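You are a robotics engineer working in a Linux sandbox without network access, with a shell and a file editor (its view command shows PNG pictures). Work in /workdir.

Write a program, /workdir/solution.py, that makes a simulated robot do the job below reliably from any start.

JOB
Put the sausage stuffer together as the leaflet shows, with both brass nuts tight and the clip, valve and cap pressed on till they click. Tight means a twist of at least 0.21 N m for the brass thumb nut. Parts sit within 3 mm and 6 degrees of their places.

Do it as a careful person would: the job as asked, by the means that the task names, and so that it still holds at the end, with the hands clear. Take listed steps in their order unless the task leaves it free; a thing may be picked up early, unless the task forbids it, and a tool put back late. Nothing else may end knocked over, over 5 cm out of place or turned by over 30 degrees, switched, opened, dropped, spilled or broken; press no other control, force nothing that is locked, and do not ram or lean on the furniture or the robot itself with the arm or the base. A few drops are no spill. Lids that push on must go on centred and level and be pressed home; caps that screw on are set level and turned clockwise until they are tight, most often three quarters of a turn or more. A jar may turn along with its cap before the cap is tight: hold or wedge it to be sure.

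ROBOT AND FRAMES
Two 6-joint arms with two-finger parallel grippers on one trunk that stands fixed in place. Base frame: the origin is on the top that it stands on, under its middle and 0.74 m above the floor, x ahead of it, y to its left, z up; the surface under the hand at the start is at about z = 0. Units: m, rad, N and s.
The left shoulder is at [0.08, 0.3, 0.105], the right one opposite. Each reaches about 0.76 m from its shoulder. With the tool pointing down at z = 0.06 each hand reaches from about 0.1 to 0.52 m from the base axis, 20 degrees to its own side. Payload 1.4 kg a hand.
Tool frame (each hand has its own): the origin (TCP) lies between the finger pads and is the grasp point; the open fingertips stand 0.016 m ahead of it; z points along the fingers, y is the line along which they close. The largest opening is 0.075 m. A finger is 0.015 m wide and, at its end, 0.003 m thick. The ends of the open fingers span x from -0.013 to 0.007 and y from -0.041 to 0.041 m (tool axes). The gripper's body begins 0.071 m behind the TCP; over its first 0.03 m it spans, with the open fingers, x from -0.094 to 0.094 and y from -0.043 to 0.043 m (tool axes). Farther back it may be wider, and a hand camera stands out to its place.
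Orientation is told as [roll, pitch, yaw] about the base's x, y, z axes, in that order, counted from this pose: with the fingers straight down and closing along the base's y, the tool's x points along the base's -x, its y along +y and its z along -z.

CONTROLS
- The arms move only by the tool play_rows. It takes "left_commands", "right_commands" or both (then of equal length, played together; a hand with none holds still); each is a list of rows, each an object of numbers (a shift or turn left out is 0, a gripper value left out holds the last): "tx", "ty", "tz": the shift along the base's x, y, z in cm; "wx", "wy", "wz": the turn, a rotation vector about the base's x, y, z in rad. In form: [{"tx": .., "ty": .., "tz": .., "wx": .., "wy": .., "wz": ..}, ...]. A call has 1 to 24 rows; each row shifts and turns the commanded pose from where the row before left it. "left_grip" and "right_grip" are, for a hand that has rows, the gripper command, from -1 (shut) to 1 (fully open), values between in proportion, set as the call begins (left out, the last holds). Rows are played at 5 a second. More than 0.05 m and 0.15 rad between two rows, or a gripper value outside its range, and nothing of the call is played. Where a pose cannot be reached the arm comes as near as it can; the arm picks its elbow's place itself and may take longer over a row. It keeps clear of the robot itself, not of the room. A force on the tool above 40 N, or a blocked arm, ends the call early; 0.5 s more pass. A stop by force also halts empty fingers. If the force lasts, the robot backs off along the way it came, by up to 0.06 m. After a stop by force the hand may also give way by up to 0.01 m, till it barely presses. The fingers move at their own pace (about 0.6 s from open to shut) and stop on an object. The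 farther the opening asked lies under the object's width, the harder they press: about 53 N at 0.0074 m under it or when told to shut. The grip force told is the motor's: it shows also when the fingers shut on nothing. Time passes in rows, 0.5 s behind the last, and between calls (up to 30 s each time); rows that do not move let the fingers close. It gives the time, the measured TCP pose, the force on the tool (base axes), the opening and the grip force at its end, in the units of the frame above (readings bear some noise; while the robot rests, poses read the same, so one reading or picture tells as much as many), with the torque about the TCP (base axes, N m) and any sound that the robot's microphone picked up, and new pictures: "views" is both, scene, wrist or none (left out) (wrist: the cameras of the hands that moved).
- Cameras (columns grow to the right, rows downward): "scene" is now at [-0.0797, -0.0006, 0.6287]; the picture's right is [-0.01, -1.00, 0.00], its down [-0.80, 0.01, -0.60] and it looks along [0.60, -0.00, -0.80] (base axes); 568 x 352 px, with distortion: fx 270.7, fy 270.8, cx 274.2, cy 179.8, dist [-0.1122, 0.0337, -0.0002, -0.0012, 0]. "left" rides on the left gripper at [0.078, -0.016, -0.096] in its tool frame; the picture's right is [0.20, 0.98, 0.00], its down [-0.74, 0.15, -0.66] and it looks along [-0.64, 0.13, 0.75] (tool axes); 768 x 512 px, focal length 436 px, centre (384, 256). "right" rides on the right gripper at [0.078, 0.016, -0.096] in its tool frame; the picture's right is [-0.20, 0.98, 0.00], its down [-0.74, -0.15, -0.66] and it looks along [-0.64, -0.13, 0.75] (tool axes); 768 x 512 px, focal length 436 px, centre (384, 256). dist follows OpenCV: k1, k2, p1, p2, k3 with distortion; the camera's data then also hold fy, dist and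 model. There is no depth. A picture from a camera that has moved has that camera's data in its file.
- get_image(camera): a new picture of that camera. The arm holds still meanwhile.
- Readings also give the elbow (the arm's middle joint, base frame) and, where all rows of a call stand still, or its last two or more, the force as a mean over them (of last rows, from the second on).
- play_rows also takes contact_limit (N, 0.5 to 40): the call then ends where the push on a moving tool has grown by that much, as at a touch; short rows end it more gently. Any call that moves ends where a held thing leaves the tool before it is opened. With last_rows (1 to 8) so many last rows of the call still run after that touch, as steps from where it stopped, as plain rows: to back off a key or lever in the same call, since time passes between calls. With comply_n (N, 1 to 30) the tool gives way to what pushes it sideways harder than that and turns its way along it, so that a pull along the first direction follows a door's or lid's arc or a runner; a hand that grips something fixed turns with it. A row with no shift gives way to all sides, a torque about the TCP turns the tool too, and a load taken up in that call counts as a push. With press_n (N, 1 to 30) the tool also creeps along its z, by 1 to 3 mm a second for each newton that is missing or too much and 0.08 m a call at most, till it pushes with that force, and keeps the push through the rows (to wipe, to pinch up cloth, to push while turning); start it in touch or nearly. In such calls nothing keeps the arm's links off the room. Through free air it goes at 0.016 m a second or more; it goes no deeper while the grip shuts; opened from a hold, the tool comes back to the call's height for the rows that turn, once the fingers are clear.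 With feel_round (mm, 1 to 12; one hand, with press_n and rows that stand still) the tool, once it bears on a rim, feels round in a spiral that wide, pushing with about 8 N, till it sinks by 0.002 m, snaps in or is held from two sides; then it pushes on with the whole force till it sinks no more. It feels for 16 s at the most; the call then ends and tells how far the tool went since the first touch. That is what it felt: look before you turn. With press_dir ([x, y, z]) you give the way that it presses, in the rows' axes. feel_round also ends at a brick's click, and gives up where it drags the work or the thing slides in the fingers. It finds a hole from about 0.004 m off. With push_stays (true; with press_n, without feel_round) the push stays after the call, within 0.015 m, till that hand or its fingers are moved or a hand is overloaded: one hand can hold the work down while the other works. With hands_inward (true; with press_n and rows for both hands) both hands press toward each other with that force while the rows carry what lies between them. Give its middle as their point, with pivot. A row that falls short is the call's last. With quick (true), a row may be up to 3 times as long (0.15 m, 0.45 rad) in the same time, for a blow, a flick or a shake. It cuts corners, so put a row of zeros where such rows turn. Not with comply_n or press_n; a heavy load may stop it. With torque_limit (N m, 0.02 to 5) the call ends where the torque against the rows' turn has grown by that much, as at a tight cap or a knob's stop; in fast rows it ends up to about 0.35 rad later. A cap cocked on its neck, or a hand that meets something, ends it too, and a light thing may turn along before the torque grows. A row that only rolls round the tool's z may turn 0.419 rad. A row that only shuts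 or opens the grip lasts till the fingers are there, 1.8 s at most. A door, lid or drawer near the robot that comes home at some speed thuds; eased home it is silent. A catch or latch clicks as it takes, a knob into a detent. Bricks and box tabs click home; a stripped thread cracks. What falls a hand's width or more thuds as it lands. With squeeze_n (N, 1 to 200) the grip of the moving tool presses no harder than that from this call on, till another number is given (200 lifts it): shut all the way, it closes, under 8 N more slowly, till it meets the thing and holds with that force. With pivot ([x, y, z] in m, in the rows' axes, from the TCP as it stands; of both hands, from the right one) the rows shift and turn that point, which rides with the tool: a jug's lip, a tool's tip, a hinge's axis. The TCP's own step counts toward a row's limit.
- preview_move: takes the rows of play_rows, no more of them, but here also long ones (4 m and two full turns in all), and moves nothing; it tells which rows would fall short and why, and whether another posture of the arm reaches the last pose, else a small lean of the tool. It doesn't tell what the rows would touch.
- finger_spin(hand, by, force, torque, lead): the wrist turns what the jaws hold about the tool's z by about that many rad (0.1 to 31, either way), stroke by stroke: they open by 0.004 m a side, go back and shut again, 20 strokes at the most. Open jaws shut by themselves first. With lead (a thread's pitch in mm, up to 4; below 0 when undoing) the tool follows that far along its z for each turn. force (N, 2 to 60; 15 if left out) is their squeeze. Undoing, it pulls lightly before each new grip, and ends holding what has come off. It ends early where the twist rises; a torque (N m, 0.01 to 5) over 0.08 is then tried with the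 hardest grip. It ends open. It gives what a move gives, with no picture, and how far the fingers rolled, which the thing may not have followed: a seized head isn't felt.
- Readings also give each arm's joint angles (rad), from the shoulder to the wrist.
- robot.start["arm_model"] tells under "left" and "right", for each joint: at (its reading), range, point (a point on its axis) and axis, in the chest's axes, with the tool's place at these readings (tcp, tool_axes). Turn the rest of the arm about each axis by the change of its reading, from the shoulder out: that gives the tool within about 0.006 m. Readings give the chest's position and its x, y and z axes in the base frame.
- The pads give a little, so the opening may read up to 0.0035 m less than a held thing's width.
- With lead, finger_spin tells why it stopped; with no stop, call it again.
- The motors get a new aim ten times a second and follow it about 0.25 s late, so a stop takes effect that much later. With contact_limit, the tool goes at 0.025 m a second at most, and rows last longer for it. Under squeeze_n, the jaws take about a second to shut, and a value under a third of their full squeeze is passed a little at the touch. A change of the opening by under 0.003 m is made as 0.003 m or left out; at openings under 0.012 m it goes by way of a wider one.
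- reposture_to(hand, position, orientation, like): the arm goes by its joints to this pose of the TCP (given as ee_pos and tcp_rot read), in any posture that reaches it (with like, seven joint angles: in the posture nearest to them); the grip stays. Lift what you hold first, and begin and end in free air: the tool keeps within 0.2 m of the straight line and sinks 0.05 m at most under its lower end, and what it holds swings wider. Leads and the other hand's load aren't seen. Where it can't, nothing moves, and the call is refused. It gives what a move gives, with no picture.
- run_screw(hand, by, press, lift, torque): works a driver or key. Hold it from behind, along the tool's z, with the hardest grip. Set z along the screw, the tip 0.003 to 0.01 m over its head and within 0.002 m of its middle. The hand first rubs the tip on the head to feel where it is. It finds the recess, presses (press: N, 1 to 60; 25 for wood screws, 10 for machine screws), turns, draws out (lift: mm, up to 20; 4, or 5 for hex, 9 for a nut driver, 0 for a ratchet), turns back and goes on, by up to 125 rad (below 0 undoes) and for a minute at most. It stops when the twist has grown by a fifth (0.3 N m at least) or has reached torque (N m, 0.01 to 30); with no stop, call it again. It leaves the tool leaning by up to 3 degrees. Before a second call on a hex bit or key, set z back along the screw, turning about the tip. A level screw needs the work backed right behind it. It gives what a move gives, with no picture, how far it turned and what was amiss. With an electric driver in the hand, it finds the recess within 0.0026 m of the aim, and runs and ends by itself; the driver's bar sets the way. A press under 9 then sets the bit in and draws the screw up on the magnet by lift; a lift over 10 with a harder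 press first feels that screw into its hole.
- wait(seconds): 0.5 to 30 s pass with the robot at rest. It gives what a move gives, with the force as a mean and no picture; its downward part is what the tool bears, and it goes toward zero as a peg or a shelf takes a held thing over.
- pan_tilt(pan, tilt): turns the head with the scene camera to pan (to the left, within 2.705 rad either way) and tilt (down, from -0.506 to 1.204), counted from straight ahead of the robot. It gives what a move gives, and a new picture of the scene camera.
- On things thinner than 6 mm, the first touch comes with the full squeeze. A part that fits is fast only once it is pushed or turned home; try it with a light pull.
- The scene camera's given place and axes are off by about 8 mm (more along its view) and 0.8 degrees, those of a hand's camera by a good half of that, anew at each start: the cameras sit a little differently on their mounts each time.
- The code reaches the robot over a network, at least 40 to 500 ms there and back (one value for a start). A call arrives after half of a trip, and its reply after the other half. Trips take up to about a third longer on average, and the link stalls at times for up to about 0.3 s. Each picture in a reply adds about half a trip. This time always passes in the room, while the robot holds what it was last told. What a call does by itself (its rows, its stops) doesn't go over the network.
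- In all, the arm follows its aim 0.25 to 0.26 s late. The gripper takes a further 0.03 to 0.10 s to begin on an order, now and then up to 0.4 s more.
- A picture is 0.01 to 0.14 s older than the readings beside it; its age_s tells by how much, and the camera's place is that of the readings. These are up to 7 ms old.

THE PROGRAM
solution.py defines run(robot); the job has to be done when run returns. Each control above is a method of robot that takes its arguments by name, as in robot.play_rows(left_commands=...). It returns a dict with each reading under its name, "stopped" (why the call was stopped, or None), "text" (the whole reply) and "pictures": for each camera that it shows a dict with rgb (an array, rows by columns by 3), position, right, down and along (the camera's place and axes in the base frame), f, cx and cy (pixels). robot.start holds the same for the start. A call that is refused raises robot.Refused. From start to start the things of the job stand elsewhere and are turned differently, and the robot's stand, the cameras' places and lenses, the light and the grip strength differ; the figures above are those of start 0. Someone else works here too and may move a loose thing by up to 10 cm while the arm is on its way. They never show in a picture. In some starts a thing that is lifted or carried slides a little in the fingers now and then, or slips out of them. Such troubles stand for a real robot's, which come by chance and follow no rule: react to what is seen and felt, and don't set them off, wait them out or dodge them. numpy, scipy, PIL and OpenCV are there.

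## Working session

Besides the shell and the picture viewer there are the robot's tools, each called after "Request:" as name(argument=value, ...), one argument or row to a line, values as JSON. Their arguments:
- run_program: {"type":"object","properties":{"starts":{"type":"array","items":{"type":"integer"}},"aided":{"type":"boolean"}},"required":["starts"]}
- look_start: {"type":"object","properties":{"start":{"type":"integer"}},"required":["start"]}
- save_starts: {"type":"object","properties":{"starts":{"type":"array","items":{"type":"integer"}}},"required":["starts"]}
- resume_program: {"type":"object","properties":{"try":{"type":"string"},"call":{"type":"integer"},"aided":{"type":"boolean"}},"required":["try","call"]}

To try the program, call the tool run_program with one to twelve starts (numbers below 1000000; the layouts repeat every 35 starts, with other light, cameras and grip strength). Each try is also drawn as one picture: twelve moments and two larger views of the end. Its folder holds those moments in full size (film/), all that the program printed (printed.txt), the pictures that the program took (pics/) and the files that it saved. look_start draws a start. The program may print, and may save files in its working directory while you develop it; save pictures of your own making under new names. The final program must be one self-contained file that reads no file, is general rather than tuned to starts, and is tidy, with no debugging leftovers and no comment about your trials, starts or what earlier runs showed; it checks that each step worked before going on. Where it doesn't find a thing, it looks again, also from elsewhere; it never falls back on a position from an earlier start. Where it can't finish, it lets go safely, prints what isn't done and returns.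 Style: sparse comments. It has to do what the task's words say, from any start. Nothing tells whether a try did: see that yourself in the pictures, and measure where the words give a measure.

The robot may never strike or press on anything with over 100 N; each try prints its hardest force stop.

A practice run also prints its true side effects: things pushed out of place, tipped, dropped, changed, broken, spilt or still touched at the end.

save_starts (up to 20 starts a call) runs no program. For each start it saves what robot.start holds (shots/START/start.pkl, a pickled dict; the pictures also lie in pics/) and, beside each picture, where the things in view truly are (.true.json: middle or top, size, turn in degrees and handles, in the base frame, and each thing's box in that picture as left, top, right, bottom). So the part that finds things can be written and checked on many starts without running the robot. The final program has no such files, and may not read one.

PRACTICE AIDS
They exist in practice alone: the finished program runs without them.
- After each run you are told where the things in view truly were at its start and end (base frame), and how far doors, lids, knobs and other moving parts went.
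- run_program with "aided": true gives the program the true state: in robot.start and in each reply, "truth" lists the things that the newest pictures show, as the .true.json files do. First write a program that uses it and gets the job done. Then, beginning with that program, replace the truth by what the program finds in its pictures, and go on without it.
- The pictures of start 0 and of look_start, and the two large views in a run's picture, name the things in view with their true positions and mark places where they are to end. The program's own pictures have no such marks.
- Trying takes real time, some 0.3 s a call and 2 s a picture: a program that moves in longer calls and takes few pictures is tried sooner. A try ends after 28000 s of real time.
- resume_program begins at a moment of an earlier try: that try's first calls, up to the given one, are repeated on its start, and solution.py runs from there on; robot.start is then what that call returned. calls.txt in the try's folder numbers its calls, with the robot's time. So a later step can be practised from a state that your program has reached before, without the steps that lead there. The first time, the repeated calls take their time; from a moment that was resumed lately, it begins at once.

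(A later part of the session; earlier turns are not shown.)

View /tmp/m.png

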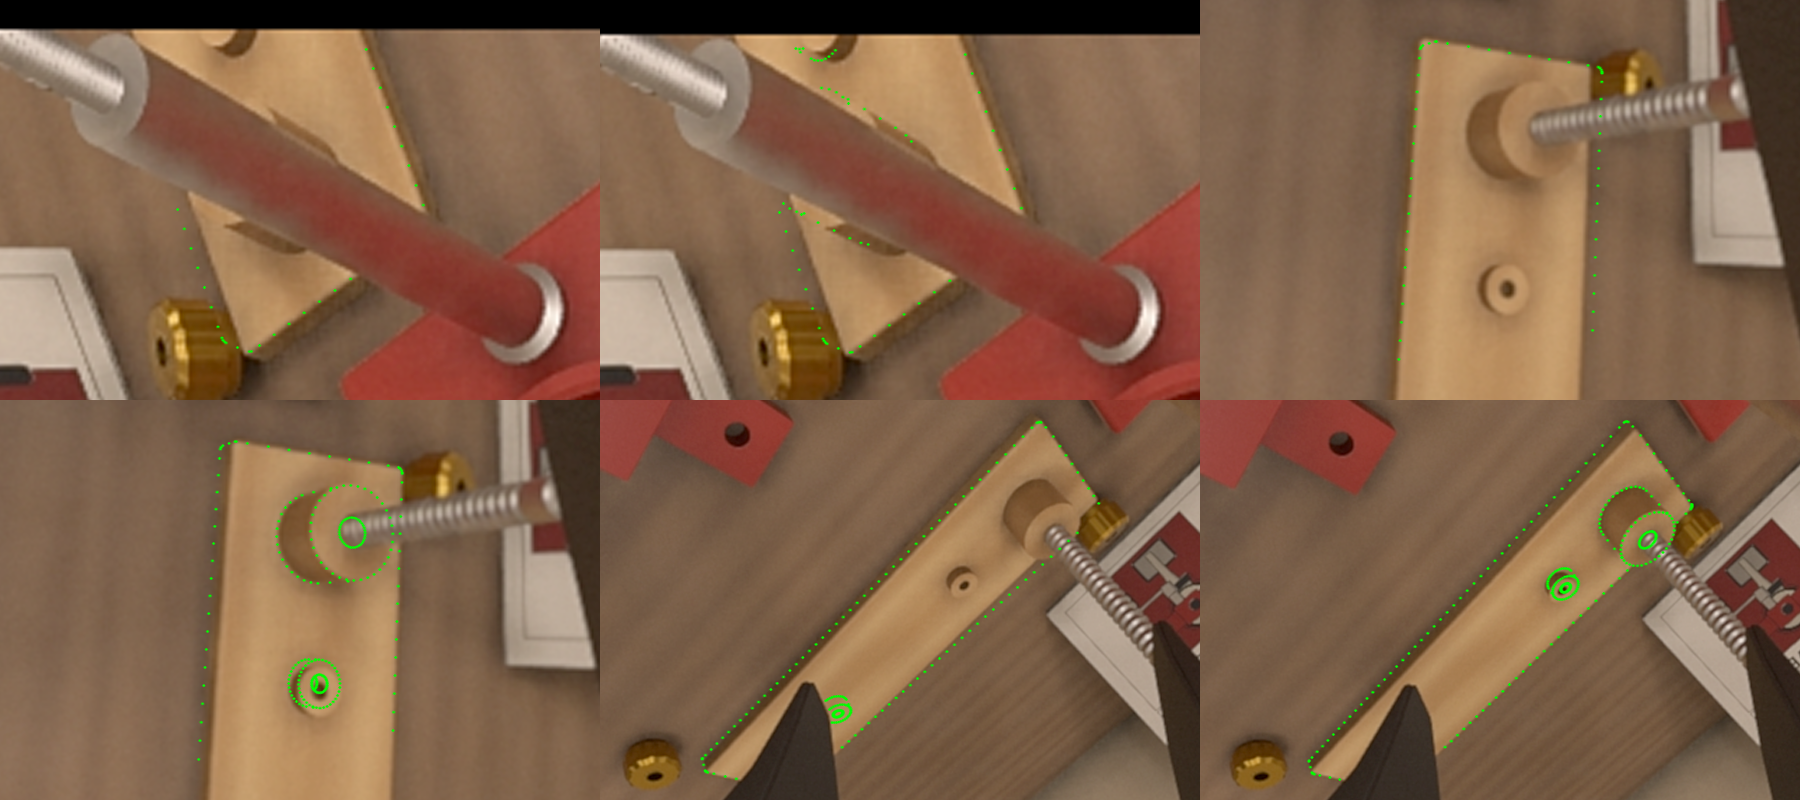

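```bash
cd /workdir && wc -l src/*.py && cat src/b_shapes.py
```

```text
   241 src/a_geometry.py
   140 src/b_shapes.py
   102 src/d_arm.py
   159 src/e_filter.py
   306 src/f_vision.py
   162 src/g_motion.py
   275 src/h_world.py
   191 src/i_find.py
   333 src/j_plan.py
    70 src/k_steps.py
   436 src/m_handle.py
   170 src/n_job.py
  2585 total


# ---------------------------------------------------------------- parts

RED, STEEL, MEAT, WHITE, BLUE, BRASS, BLACK, WOOD, PAPER, TABLE, HOLE = range(11)
FRONT = rx(np.pi / 2)
UPRIGHT, ON_SIDE, UPSIDE_DOWN = np.eye(3), rx(np.pi / 2), rx(np.pi)
ALL_ROUND = rz(np.arange(24) * 15 * DEG)
HALF_TURN = rz(np.array([0, np.pi]))
VENT = np.array([24.4, 0, 18])

# Where to pinch a part (mm): the middle, the closing axis, the width, and half the faces' length and height
Site = collections.namedtuple('Site', 'centre axis width half_length half_height cost', defaults=[0])


class Shape:
    """A part's looks and bulk, the turns that leave it alike, how it can lie and where it can be pinched."""

    def __init__(self, lofts, alike=(UPRIGHT,), rests=(UPRIGHT,), sites=(), lean=180, glare=0.1, key=None):
        self.mesh, self.glare = Mesh(lofts), glare * MM
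        self.alike, self.round, self.sites, self.lean = pose(R=np.array(alike)), len(alike) > 4, sites, lean
        self.rests = [pose(-(self.mesh.vertices @ R[2]).min() * EZ, R) for R in rests]
        self.cell = np.clip(self.mesh.radius / 30, 2.5 * MM, 6 * MM)
        skin = self.mesh.surface(self.cell / 2.5)[0]
        self.tree, self.corner = cKDTree(skin), skin.min(0) - 0.08
        empty = np.ones(np.ceil((skin.max(0) + 0.08 - self.corner) / self.cell).astype(int), bool)
        empty[tuple(((skin - self.corner) / self.cell).astype(int).T)] = False
        self.field = (ndimage.distance_transform_edt(empty) * self.cell).astype(np.float32)
        self.cloud = self.mesh.surface(np.clip(self.mesh.radius / 10, 3 * MM, 8 * MM))[0]
        self.corners = np.array(list(itertools.product(*zip(skin.min(0), skin.max(0)))))
        self.patches = self.mesh.surface(self.mesh.radius / 12)
        self.key, point = key or (lofts[0][0], self.patches[0][self.patches[2] == lofts[0][0]].mean(0) / MM)
        self.key_point = np.multiply(point, MM)

    def angle_between(self, A, B):
        """How far two poses are turned from each other, short of the turns that leave the part alike."""
        traces = np.einsum('nij,ij->n', self.alike[:, :3, :3], A[:3, :3].T @ B[:3, :3])
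        return np.arccos(np.clip(A[:3, 2] @ B[:3, 2] if self.round else (traces.max() - 1) / 2, -1, 1))

    def distance(self, points):
        cells = np.clip(((points - self.corner) / self.cell).astype(int), 0, np.array(self.field.shape) - 1)
        d = self.field[cells[..., 0], cells[..., 1], cells[..., 2]]
        near = d < 2.1 * self.cell
        d[near] = self.tree.query(points[near])[0]
        return d


def frame_shape():
    ring = [[(r * np.cos(a), r * np.sin(a), z) for r, z in ((39.7, 14), (39.7, 25.8), (46, 25.8), (46, 14))]
            for a in np.linspace(-54.6, 234.6, 56) * DEG]
    rim = [[(x * (37.1 + out), y * (26.3 + out) - 115, z) for x, y in ((1, -1), (1, 1), (-1, 1), (-1, -1))]
           for out, z in ((3.3, 14), (3.3, 17.2), (0, 17.2), (0, 14))]
    post = [(12, 14), (12, 17.8), (9, 20.1), (9, 144), (3.7, 144), (3.7, 170), (2.5, 171.3), (0, 171.3)]
    lofts = [(RED, slab(179.7, 209.6, 4.1, [(120, 1.4), (0, 1.4, 4.2), (0, 14, 4.2), (120, 14)], at=(0, -45, 0))),
             (RED, np.array(ring)), (RED, np.array(rim))]
    for s in (-1, 1):
        lofts += [(RED, box(s * 23.5, s * 29.8, -51.7, -34.3, 14, 27.4)), (STEEL, lathe(post, at=(s * 70, 0, 0)))]
    return Shape(lofts, glare=0.3)


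def barrel_shape():
    lofts = [(MEAT, lathe([(37.3, 95), (37.3, 71), (0, 71)], n=72)),
             (STEEL, lathe([(0, 0), (39.5, 0), (39.5, 95), (37.3, 95)], n=72)),
             (STEEL, box(-22, 22, -45.4, -33, 3.5, 41)), (STEEL, box(-22, 22, -53.4, -45.4, 3.5, 6.5))]
    for s in (-1, 1):
        lofts += [(STEEL, box(s * 18, s * 22.1, -53.4, -45.4, 6.5, 41)),
                  (STEEL, box(s * 13.5, s * 18, -53.4, -50.6, 6.5, 39))]
    return Shape(lofts, sites=[Site(R @ (38.4, 0, 85), R @ EX, 2.2, 1, 10) for R in ALL_ROUND],
                 lean=40, glare=0.4, key=(MEAT, (0, 0, 95)))


def horn_shape():
    flange = prism([(16.9 * x, 16.9 * y, 4.5) for x, y in ((1, -1), (1, 1), (-1, 1), (-1, -1))], 0, 4, R=FRONT)
    tube = lathe([(12.6, 4), (8.05, 32.5), (6.6, 86), (5.4, 86), (5.4, 60)], R=FRONT)
    return Shape([(WHITE, flange), (WHITE, tube)], ry(np.arange(4) * np.pi / 2), (rx(7.2 * DEG), rx(-np.pi / 2)),
                 [Site((0, -24, 0), EX, 21, 8, 0, 0.4), Site((0, -44, 0), EX, 16, 10, 0)])


def clip_shape():
    lofts = [(BLACK, slab(52, 14.6, 1.9, [(99, 8.9), (0, 8.9), (0, 17.7, 1.9), (99, 17.7)]))]
    lofts += [(BLACK, box(s * 22.7, s * 26, -7.15, 7.15, 0, 8.9)) for s in (-1, 1)]
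    return Shape(lofts, HALF_TURN, (UPRIGHT, ON_SIDE, UPSIDE_DOWN), [Site((0, 0, 9), EX, 52, 6, 8)])


def piston_shape():
    return Shape([(WHITE, lathe([(0, 0), (36, 0, 1.5), (36, 6)], n=64)), (BLUE, lathe([(36, 6), (36, 11)], n=64)),
                  (WHITE, lathe([(36, 11), (36, 18, 1), (11, 18)], n=64)),
                  (WHITE, lathe([(11, 18), (11, 36), (4.9, 36), (4.9, 18)])),
                  (HOLE, lathe([(3.05, 0), (3.05, -18)], at=VENT, n=20))],
                 sites=[Site((0, 0, 28), R @ EX, 22, 0, 8) for R in ALL_ROUND[:12]], lean=50)


def yoke_shape():
    lofts = [(RED, box(-86, 86, -15.9, 15.9, 0.3, 9.7)), (RED, box(-19.8, 33.8, -21.9, 21.9, 10, 45)),
             (STEEL, lathe([(9, 22), (9, 43.9), (0, 43.9)], at=(16, 0, 28.2), R=FRONT)),
             (STEEL, box(11.4, 20.6, -67.9, -43.9, 23.6, 32.8))]
    lofts += [(HOLE, lathe([(r, z), (r, 0)], at=(x, 0, 0), n=24))
              for x, r, z in ((-70, 4.9, 9.7), (70, 4.9, 9.7), (0, 6.5, 45))]
    return Shape(lofts, lean=60, sites=[Site((7, -3, 33), EX, 53.6, 10, 12), Site((-5, 0, 35), EY, 43.8, 10, 10, 0.4)])


def crank_shape():
    socket = [[(5.2 * x, y, 5.2 * z) for x, z in ((1, -1), (1, 1), (-1, 1), (-1, -1))] for y in (0, -22)]
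    grip = [(0, 19.8), (5.4, 19.8), (10.3, 27.2), (10.3, 60.6), (5.85, 65), (0, 65)]
    return Shape([(STEEL, lathe([(0, 0), (11, 0), (11, 22), (0, 22)], R=FRONT)), (HOLE, np.array(socket)),
                  (STEEL, box(8, 77.7, -19.8, -15.7, -6.4, 6.4)), (BLACK, lathe(grip, at=(70, 0, 0), R=FRONT))],
                 rests=(UPRIGHT, ry(np.pi)), glare=0.4, key=(BLACK, (70, -43, 0)),
                 sites=[Site((33, -17.7, 0), EY, 4.2, 12, 6.4), Site((70, -43, 0), EX, 20.6, 14, 0, 2)])


def rod_shape():
    profile = [(0, 0), (4.5, 0), (4.5, 21), (5.8, 24), (5.8, 115), (6, 116), (6, 129, 1), (0, 129)]
    return Shape([(STEEL, lathe(profile, n=20))], ALL_ROUND, (ON_SIDE,), [Site((0, 0, 120), EX, 12, 0, 8)], glare=0.4)


def board_shape():
    return Shape([(WOOD, slab(270, 70, 2, [(150, 0), (0, 0), (0, 10, 1.5), (150, 10)])),
                  (WOOD, lathe([(15.9, 10), (15.9, 34), (5, 34), (5, 10)], at=(-105, 0, 0))),
                  (WOOD, lathe([(8, 10), (8, 17), (3, 17), (3, 10)], at=(-55, 0, 0)))])


@functools.lru_cache()
def shapes():
    lying = (UPRIGHT, ON_SIDE, UPSIDE_DOWN)
    pan = [(99, 0), (0, 0, 1.5), (0, 10), (0.25, 13.7), (1.9, 13.7), (2, 2, 1.5), (99, 2)]
    valve = [(0, -4.8), (2.2, -4.8), (2.75, -3.8), (2.75, 0), (7, 0), (7, 15.6, 1.9), (0, 15.6)]
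    nut = [(3.9, 0), (11, 0), (11, 5.1), (13.6, 5.1), (13.6, 15.6), (11.8, 18), (3.9, 18), (3.9, 0)]
    cap = [(6, 0), (11, 0), (11, 21.1, 6.9), (0, 21.1)]
    sheet = slab(420, 297, 1, [(250, -2), (0, -2), (0, 0), (250, 0)], at=rx(63 * DEG) @ (0, 148.5, 0), R=rx(63 * DEG))
    return dict(
        frame=frame_shape(), barrel=barrel_shape(), horn=horn_shape(), clip=clip_shape(), piston=piston_shape(),
        yoke=yoke_shape(), crank=crank_shape(), rod=rod_shape(), board=board_shape(),
        leaflet=Shape([(PAPER, sheet)], glare=3),
        pan=Shape([(STEEL, slab(72, 50, 4.7, pan))], HALF_TURN, lean=60, glare=0.8,
                  sites=[Site((0, 0, 8), EY, 50, 12, 6), Site((34.8, 0, 8), EX, 2.4, 8, 6, 1),
                         Site((0, 23.8, 8), EY, 2.4, 12, 6, 1), Site((-34.8, 0, 8), EX, 2.4, 8, 6, 1),
                         Site((0, -23.8, 8), EY, 2.4, 12, 6, 1)]),
        valve=Shape([(BLUE, lathe(valve, n=24))], ALL_ROUND, lying[1:], [Site((0, 0, 7.5), EX, 14, 0, 7)]),
        nut=Shape([(BRASS, lathe(nut))], ALL_ROUND, lying, [Site((0, 0, 10.4), EX, 27.4, 0, 5.3)], glare=0.25),
        cap=Shape([(BLACK, lathe(cap))], ALL_ROUND, lying, [Site((0, 0, 8.5), EX, 22, 0, 8.5)]))
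```

```bash
cd /workdir && cat src/n_job.py && cat src/i_find.py
```

```text
# ---------------------------------------------------------------- the job

def overlook(world, data=None, leniency=0):
    """Checks with the head's camera what has been moved, and looks for the big things."""
    picture = Picture(data or world.call('get_image', camera='scene')['pictures']['scene'])
    for body in world.known:
        if world.vacated(picture, world.head, body):
            world.lose(body)
    scan(world, picture, world.head, leniency)


def visit(world, marks, distance, **wishes):
    """Shows some marks to the camera of the nearer arm, or else of the other one; gives that arm."""
    def effort(arm):
        return norm(marks.mean(0) - shoulder(arm.side)) + 0.1 * (norm(arm.angles - PARKED) < 0.2)

    for arm in sorted(world.arms, key=effort):
        park(world, world.other(arm))
        if go_and_see(world, arm, marks, distance, **wishes):
            return arm
    return None


def likeliest_spot(world):
    """Where on the table, of all that has not been seen well, a missing part most likely lies."""
    frame, leaflet = world['frame'], world['leaflet']
    x, y = GROUND[..., 0], GROUND[..., 1] - frame.known * frame.middle[1]
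    likely = np.exp(-((x - 0.37) / 0.3) ** 4 - (y / 0.45) ** 4) * (x > 0.07) * (world.relief < TALL_HEIGHT)
    for side in (1, -1):
        likely[norm((GROUND - shoulder(side))[..., :2]) < 0.07] = 0
    for body, middle, size in ((frame, (0, -0.045), (0.09, 0.105)), (leaflet, (0, 0.15), (0.18, 0.15))):
        if body.known:
            likely[(abs(apply(inv(body.T), GROUND)[..., :2] - middle) < size).all(-1)] *= 0.03
    interest = ndimage.gaussian_filter(world.unseen * likely, 5) * (likely > 0.04)
    for body in world.bodies:
        bumps = [weight * np.exp(-(norm(GROUND - spot) / 0.06) ** 2) for spot, weight in body.glimpses
                 if not body.known and not any(other.covers(spot) for other in world.known)]
        interest += np.max([0 * likely, *bumps], 0) * np.sqrt(likely)
    for spot, _ in world.searched:
        interest *= 1 - 0.7 * np.exp(-(norm(GROUND - spot) / 0.09) ** 2)
    return GROUND.reshape(-1, 3)[interest.argmax()]


def search(world, leniency):
    spot = likeliest_spot(world)
    before = [sight for place, sight in world.searched if norm(place - spot) < 0.1]
    arm = visit(world, spot + 0.06 * ALL_ROUND[::3, 0], 0.3, unlike=before[-2:])
    note('search', spot, arm and arm.name)
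    if arm:
        world.look(arm)
        scan(world, world.latest, arm.camera, leniency)
    world.searched.append((spot, spot - arm.camera.T[:3, 3] if arm else -EZ))


def inspect(world, body, leniency=0):
    """Looks at a body from another side, to make plain where and how it lies."""
    body.inspections += 1
    arm = visit(world, marks_of(body), max(0.16 + body.shape.mesh.radius, world.floor + 0.1),
                unlike=body.sights[-4:], subject=body)
    note('inspect', body.kind, arm and arm.name)
    if arm:
        if body not in world.look(arm, body):
            world.lose(body)
        scan(world, world.latest, arm.camera, leniency)


def explore(world, wanted, views):
    """Looks about until the wanted bodies have been found and all finds have been confirmed."""
    for count in range(views):
        doubtful = [body for body in world.known if body.kind != 'leaflet' and not body.certain and body.inspections < 3]
        missing, leniency = not all(body.known for body in wanted), np.clip(count / 10 - 1.5, 0, 1)
        if missing and (not doubtful or count < 8 or count % 3 == 0):
            search(world, leniency)
        elif doubtful:
            inspect(world, min(doubtful, key=lambda body: min(norm(body.middle - a.T[:3, 3]) for a in world.arms)),
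                    leniency)
        else:
            break


def anchor(world, arm):
    """Shows the frame to an arm's camera, which tells how far the arm is from its readings."""
    frame, tried = world['frame'], []
    park(world, world.other(arm))
    while frame.known and len(tried) < 4 and go_and_see(world, arm, marks_of(frame), 0.33, unlike=tried, subject=frame):
        tried.append(frame.middle - arm.camera.T[:3, 3])
        if world.measure(world.picture(arm), arm.camera, frame, False):
            world.look(arm)
            scan(world, world.latest, arm.camera)
            return


def survey(world):
    for arm in world.arms:
        world.find_mount(arm, world.robot.start['pictures'][arm.name])
    overlook(world, world.robot.start['pictures']['scene'])
    for arm in world.arms:
        park(world, arm)
    overlook(world)
    explore(world, [world['frame']], 0 if world['frame'].known else 12)
    for arm in world.arms:
        anchor(world, arm)
    explore(world, world.parts, 45)


def clear_hands(world):
    """Leaves both hands empty and off the work, whatever went wrong."""
    for arm in world.arms:
        body = arm.held
        if body and arm.empty:
            world.lose(body)
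            arm.held = None
        elif body:
            arm.glide(shifted(arm.T, lift_for(world, body)), 0.005, **GENTLY)
            spots = resting_poses(body.shape, free_spots(world, body), body.shape.rests)
            put_down(world, arm, np.r_[spots, [body.origin]])
        if world.clearance(arm, arm.T[None], arm.width)[0] < 0.01 or world.altitude(arm.T[None], arm.width)[0] < 0.02:
            arm.glide(backed(arm.T, 0.03), 0.006, **GENTLY)


def advance(world, step):
    """Makes one move toward a step; gives whether the step is done."""
    clear_hands(world)
    overlook(world)
    explore(world, world.parts, 6)
    explore(world, (step.parent, step.body), 30)
    for body in (step.parent, step.body):
        if not body.known:
            raise Trouble(f'the {body.kind} is nowhere to be seen')
    if step.body.kind == 'nut' and step.engaged:
        return Screwing(world, step).run()
    move = plan_move(world, step.body, step.seat, step.rise)
    if move is None:
        raise Trouble(f'there is no way to take the {step.name}')
    note('move', move.body.kind, move.hold.arm.name, move.stopover is not None)
    if move.stopover is not None:
        pick(world, move.body, move.hold)
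        put_down(world, move.hold.arm, move.stopover[None])
        return False
    if step.engaged:
        grasp(world, step.body, move.hold, step.rise)
    else:
        pick(world, step.body, move.hold)
    return Insertion(world, move.hold.arm, step).run() and step.body.kind != 'nut'


def do_step(world, step):
    setbacks = 0
    for _ in range(20):
        try:
            if advance(world, step):
                step.body.fitted = True
                return
        except Trouble as trouble:
            note('TROUBLE', trouble)
            setbacks += 1
            if setbacks == int(CONFIG.get('setbacks', 10)):
                raise
            if isinstance(trouble, Missing):
                world.lose(trouble.body)
    raise Trouble(f'the {step.name} would not stay on its seat')


def run(robot):
    world = World(robot)
    survey(world)
    for step in leaflet_steps(world):
        do_step(world, step)


# ---------------------------------------------------------------- finding things

HOLDERS = dict(rod=(-0.105, 0, 0.0105), valve=(-0.055, 0, 0.017))
MISTAKABLE = {RED: (RED, MEAT), MEAT: (RED, MEAT, STEEL), WHITE: (WHITE, STEEL), STEEL: (WHITE, STEEL, MEAT),
              WOOD: (WOOD, BRASS), BRASS: (BRASS,), BLUE: (BLUE,), BLACK: (BLACK, HOLE)}
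# The least edge support, colour match and clear surroundings on which a body counts as found
CREDIBLE = dict(frame=(0.52, 0.5, 0.5), leaflet=(0.56, 0.5, 0), board=(0.53, 0.45, 0.7), barrel=(0.5, 0.2, 0.7),
                yoke=(0.68, 0.2, 0.7), piston=(0.62, 0.5, 0.65), crank=(0.55, 0.3, 0.65), pan=(0.54, 0.45, 0.7),
                horn=(0.62, 0.45, 0.7), clip=(0.63, 0.25, 0.8), rod=(0.54, 0.2, 0.85), cap=(0.7, 0.35, 0.75),
                nut=(0.52, 0.5, 0.7), valve=(0.55, 0.5, 0.7))
CLOSE = 0.42
Candidate = collections.namedtuple('Candidate', 'T shift turn seen')


def grown(mask, steps):
    return ndimage.distance_transform_edt(~mask) <= steps if mask.any() else mask


class Finder:
    """Looks for bodies in one picture, wherever and however they may lie, and charts the table."""

    def __init__(self, world, picture, camera):
        self.world, self.picture, self.camera, self.outlines = world, picture, camera, {}
        self.view, self.eye = inv(camera.T), camera.T[:3, 3]
        self.robot = picture.valid[::2, ::2] == 0
        for arm in world.arms:
            balls = [link_balls(arm.side, arm.angles), [(*(shoulder(arm.side) - z * EZ), 0.055) for z in (0, 0.06)]]
            if camera is not arm.camera:
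                balls.append(placed_balls(arm.T, hand_balls(arm.gap_mm)[-6:]))
            balls = np.concatenate(balls)
            self.robot |= picture.discs(apply(self.view, balls[:, :3]), balls[:, 3])
            self.robot |= grown(picture.silhouette(hand_mesh(arm.gap_mm), self.view @ arm.T), 2)
        self.innocent = np.maximum(picture.materials[TABLE], self.explained())

    def outline(self, body, colours=None):
        if (body, colours) not in self.outlines:
            self.outlines[body, colours] = self.picture.silhouette(body.shape.mesh, self.view @ body.T, colours)
        return self.outlines[body, colours]

    def explained(self, but=()):
        return np.any([self.robot] + [self.outline(body) for body in self.world.known if body.kind not in but], 0)

    def on_plane(self, pixel, height):
        ray = self.picture.rays(pixel) @ self.view[:3, :3]
        return self.eye + ray * (height - self.eye[2]) / min(ray[2], -0.05)

    def on_ray(self, T, point, pixel):
        """A pose moved over the table until one of its points shows at a pixel."""
        return shifted(T, self.on_plane(pixel, apply(T, point)[2]) - apply(T, point))

    def blobs(self, body):
        """Middles and radii, in pixels, of the unexplained patches that have a body's colour and about its size."""
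        picture, mesh, key = self.picture, body.shape.mesh, body.shape.key
        if body.kind == 'leaflet':
            spots = self.world['frame'].middle * EY + [(0.6, y, mesh.centre[2]) for y in (-0.12, 0.12)]
            return [(pixel, 130) for pixel in picture.project(apply(self.view, spots)) if picture.contains(pixel)]
        mask = (picture.materials[key] > 0.4) & ~self.robot
        for other in self.world.known:
            earlier = KINDS.index(other.kind) <= KINDS.index(body.kind)
            if (other.fitted or earlier) and (body.kind, other.kind) != ('barrel', 'leaflet'):
                mask &= ~grown(self.outline(other, (PAPER, *MISTAKABLE[key])), 1.5)
        mask = cv2.morphologyEx(mask.astype(np.uint8), cv2.MORPH_CLOSE, np.ones((3, 3)))
        _, _, stats, middles = cv2.connectedComponentsWithStats(mask)
        found, level = [], apply(body.shape.rests[0], body.shape.key_point)[2]
        for pixels, middle in zip(4 * stats[1:, cv2.CC_STAT_AREA], 2 * middles[1:] + 0.5):
            spot = self.on_plane(middle, level)
            distance = norm(spot - self.eye)
            misfit = abs(np.log(pixels * (distance / picture.f) ** 2 / (mesh.area[mesh.colours == key].sum() / 4)))
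            if misfit > 2 or not 0.04 < spot[0] < 0.8 or abs(spot[1]) > 0.75:
                continue
            ring = apply(self.view, spot + (mesh.radius + 0.012) * ALL_ROUND[:, 0])
            apart = self.innocent[picture.half_size_index(ring)].mean()
            if apart > 0.6 and misfit < 1.2:
                body.glimpses.append((spot * (1, 1, 0), apart ** 2 * np.exp(-misfit ** 2)))
            if apart > 0.4 and distance < CLOSE + 1.5 * mesh.radius + (self.camera is self.world.head):
                found.append((misfit - 2 * apart, middle, np.sqrt(pixels / np.pi)))
        return [blob[1:] for blob in sorted(found, key=lambda blob: blob[0])[:4]]

    def ways_to_lie(self, body, spot):
        """A body's possible poses near a spot, and how sure their level (mm) and their tilt (degrees) are."""
        flat = resting_poses(body.shape, np.zeros((1, 3)), body.shape.rests, 15)
        if body.kind == 'leaflet':
            return flat[flat[:, 0, 1] > 0.85], 4, 2
        for base in (self.world['board'], self.world['frame']):
            if base.known and body.shape.mesh.radius < 0.05:
                if base.shape.distance(apply(inv(base.T), [(*spot[:2], 0.01)]))[0] < body.shape.mesh.radius + 0.006:
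                    leaning = [pose(0.004 * EZ, rot(25 * DEG * R[0])) @ flat[0] for R in ALL_ROUND[::3]]
                    return np.r_[flat, shifted(flat, 0.011 * EZ), leaning], 3.5, 8
        return flat, 0.4, 0.4

    def riders(self, body, T):
        return [(other.shape.mesh, self.view @ T @ inv(body.T) @ other.T) for other in self.world.riders(body)]

    def blockers(self, body, T):
        return self.world.blockers(self.camera.T, body, *self.world.riders(body)) + self.riders(body, T)

    def slide(self, body, T, reach):
        """The best match of a pose that is moved over the table by some pixels and turned a little, and that pose."""
        template = Template(self.picture, body.shape, self.view @ T, self.blockers(body, T))
        if not template.usable:
            return 0, T
        middle = template.points.mean(0)
        poses = [turned(T, angle * DEG * EZ, apply(T, middle)) for angle in (0, -5, 5)]
        scores = np.array([template.scores(self.picture, self.view @ P, reach) for P in poses])
        k, y, x = np.unravel_index(scores.argmax(), scores.shape)
        pixel = self.picture.project(apply(self.view @ T, middle)) + 2 * np.array([x - reach, y - reach])
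        return scores.max(), self.on_ray(poses[k], middle, pixel)

    def fit(self, body, T, level, tilt):
        shift, turn = (6, 6, level), (tilt, tilt, 8)
        guess = self.camera.guess().inverse() @ Guess(T)
        covariance = self.world.belief.covariance(guess) + upright_spread(T, body.shape, shift, turn)
        seen = Sighting(self.picture, body.shape, guess.T, covariance, self.blockers(body, T), guess.T, 10)
        return Candidate(T, shift, turn, seen)

    def candidates(self, body, pixel, radius):
        """Fits of the ways to lie that match a patch of colour about as well as the best one."""
        shape, reach = body.shape, int(min(0.4 * radius + 4, PAD - 5))
        ways, level, tilt = self.ways_to_lie(body, self.on_plane(pixel, 0.015))
        matches = [self.slide(body, self.on_ray(T, shape.key_point, pixel), reach) for T in ways]
        least = max(max(score for score, _ in matches) - 0.1, 0.35)
        return [self.fit(body, self.slide(body, T, 4)[1], level, tilt) for score, T in matches if score > least]

    def credible(self, body, seen, leniency):
        """Whether a fit is good, mostly in view, and surrounded by bare table or by what is known."""
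        picture, T = self.picture, self.camera.T @ seen.T
        inside = np.any([picture.silhouette(*item) for item in [(body.shape.mesh, seen.T), *self.riders(body, T)]], 0)
        band = grown(inside, 2 + 3 * picture.coarseness) & ~grown(inside, 1)
        apart = self.innocent[band].mean()
        shown = seen.length / Edges(picture, body.shape.mesh, seen.T, self.riders(body, T), True).length.sum()
        note('candidate', body, seen, shown, apart, self)
        least = np.r_[CREDIBLE[body.kind], 0.65 if body.shape.sites else 0.5] * (1 - 0.25 * leniency)
        least[0] += (0.05 * sum(norm(apply(T, body.shape.mesh.centre) - ghost) < 0.02 for ghost in body.ghosts)
                     + 0.12 * (body.kind == 'rod' and T[2, 2] < 0.5) - 0.1 * (self.camera is self.world.head))
        return (np.array([seen.support, seen.colour, apart, shown]) > least).all() and seen.surprise < 20

    def identify(self, body, leniency):
        blobs = self.blobs(body)
        if self.camera is self.world.head and KINDS.index(body.kind) >= KINDS.index('piston'):
            return
        groups = [self.candidates(body, *blob) for blob in blobs]
        if body.kind in HOLDERS and self.world['board'].known:
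            groups.append([self.fit(body, self.world['board'].T @ pose(HOLDERS[body.kind]), 0.5, 2)])
        groups = [sorted((c for c in group if c.seen.length), key=lambda c: -c.seen.evidence) for group in groups]
        groups = [group for group in groups if group and self.credible(body, group[0].seen, leniency)]
        if groups:
            self.adopt(body, *max(groups, key=lambda group: group[0].seen.merit))

    def adopt(self, body, best, *others):
        world = self.world
        body.set_down(best.T, np.multiply(best.shift, (3, 3, 1)), best.turn)
        world.belief.absorb(self.camera.guess().inverse() @ body.guess(), best.seen.information, best.seen.pull)
        self.view, self.eye, self.outlines = inv(self.camera.T), self.camera.T[:3, 3], {}
        self.innocent = np.maximum(self.innocent, self.outline(body))
        pixel = self.picture.project(apply(self.view @ body.T, body.shape.key_point))
        body.rivals = [(0, inv(body.T) @ self.on_ray(other.T, body.shape.key_point, pixel)) for other in others]
        body.sights = [unit(body.middle - self.eye)]
        world.reconsider(self.picture, self.camera, body)
        note('FOUND', body.kind, body.middle / MM, best.seen, len(body.rivals))
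        for other in world.known:
            if KINDS.index(other.kind) > KINDS.index(body.kind) and not other.fitted and body.shape.sites:
                if body.shape.distance(apply(inv(body.T) @ other.T, other.shape.cloud)).mean() < 4 * MM:
                    other.lose()
        near = norm(GROUND - body.middle * (1, 1, 0)) - body.shape.mesh.radius
        world.clutter[near < 0.03] = np.minimum(world.clutter[near < 0.03], 1)

    def chart(self):
        """Notes which parts of the table have been seen, and which of them bear something unknown."""
        world, picture = self.world, self.picture
        cells = picture.half_size_index(apply(self.view, GROUND))
        free, bare = ~grown(self.explained(), 3)[cells], picture.materials[TABLE][cells] > 0.3
        close = (norm(GROUND - self.eye) < CLOSE) & ~grown(self.explained(but=('board', 'frame'))[cells], 2)
        world.clutter[free] = np.where(bare, 0, world.clutter + 1)[free]
        world.unseen[~grown(~(free & bare), 2)] *= 0.1
        if self.camera is world.head:
            world.paper[free] = picture.materials[PAPER][cells][free] > 0.4
        else:
            world.unseen[close] *= 0.35
        tall = (ndimage.uniform_filter(world.paper * 1.0, (15, 7)) > 0.6) & (GROUND[..., 0] > 0.53)
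        world.relief = np.maximum(grown(tall, 4) * TALL_HEIGHT,
                                  ndimage.binary_opening(world.clutter > 1, np.ones((3, 3))) * CLUTTER_HEIGHT)


def scan(world, picture, camera, leniency=0):
    finder = Finder(world, picture, camera)
    for body in world.bodies:
        if not body.known:
            finder.identify(body, leniency)
    finder.chart()
```

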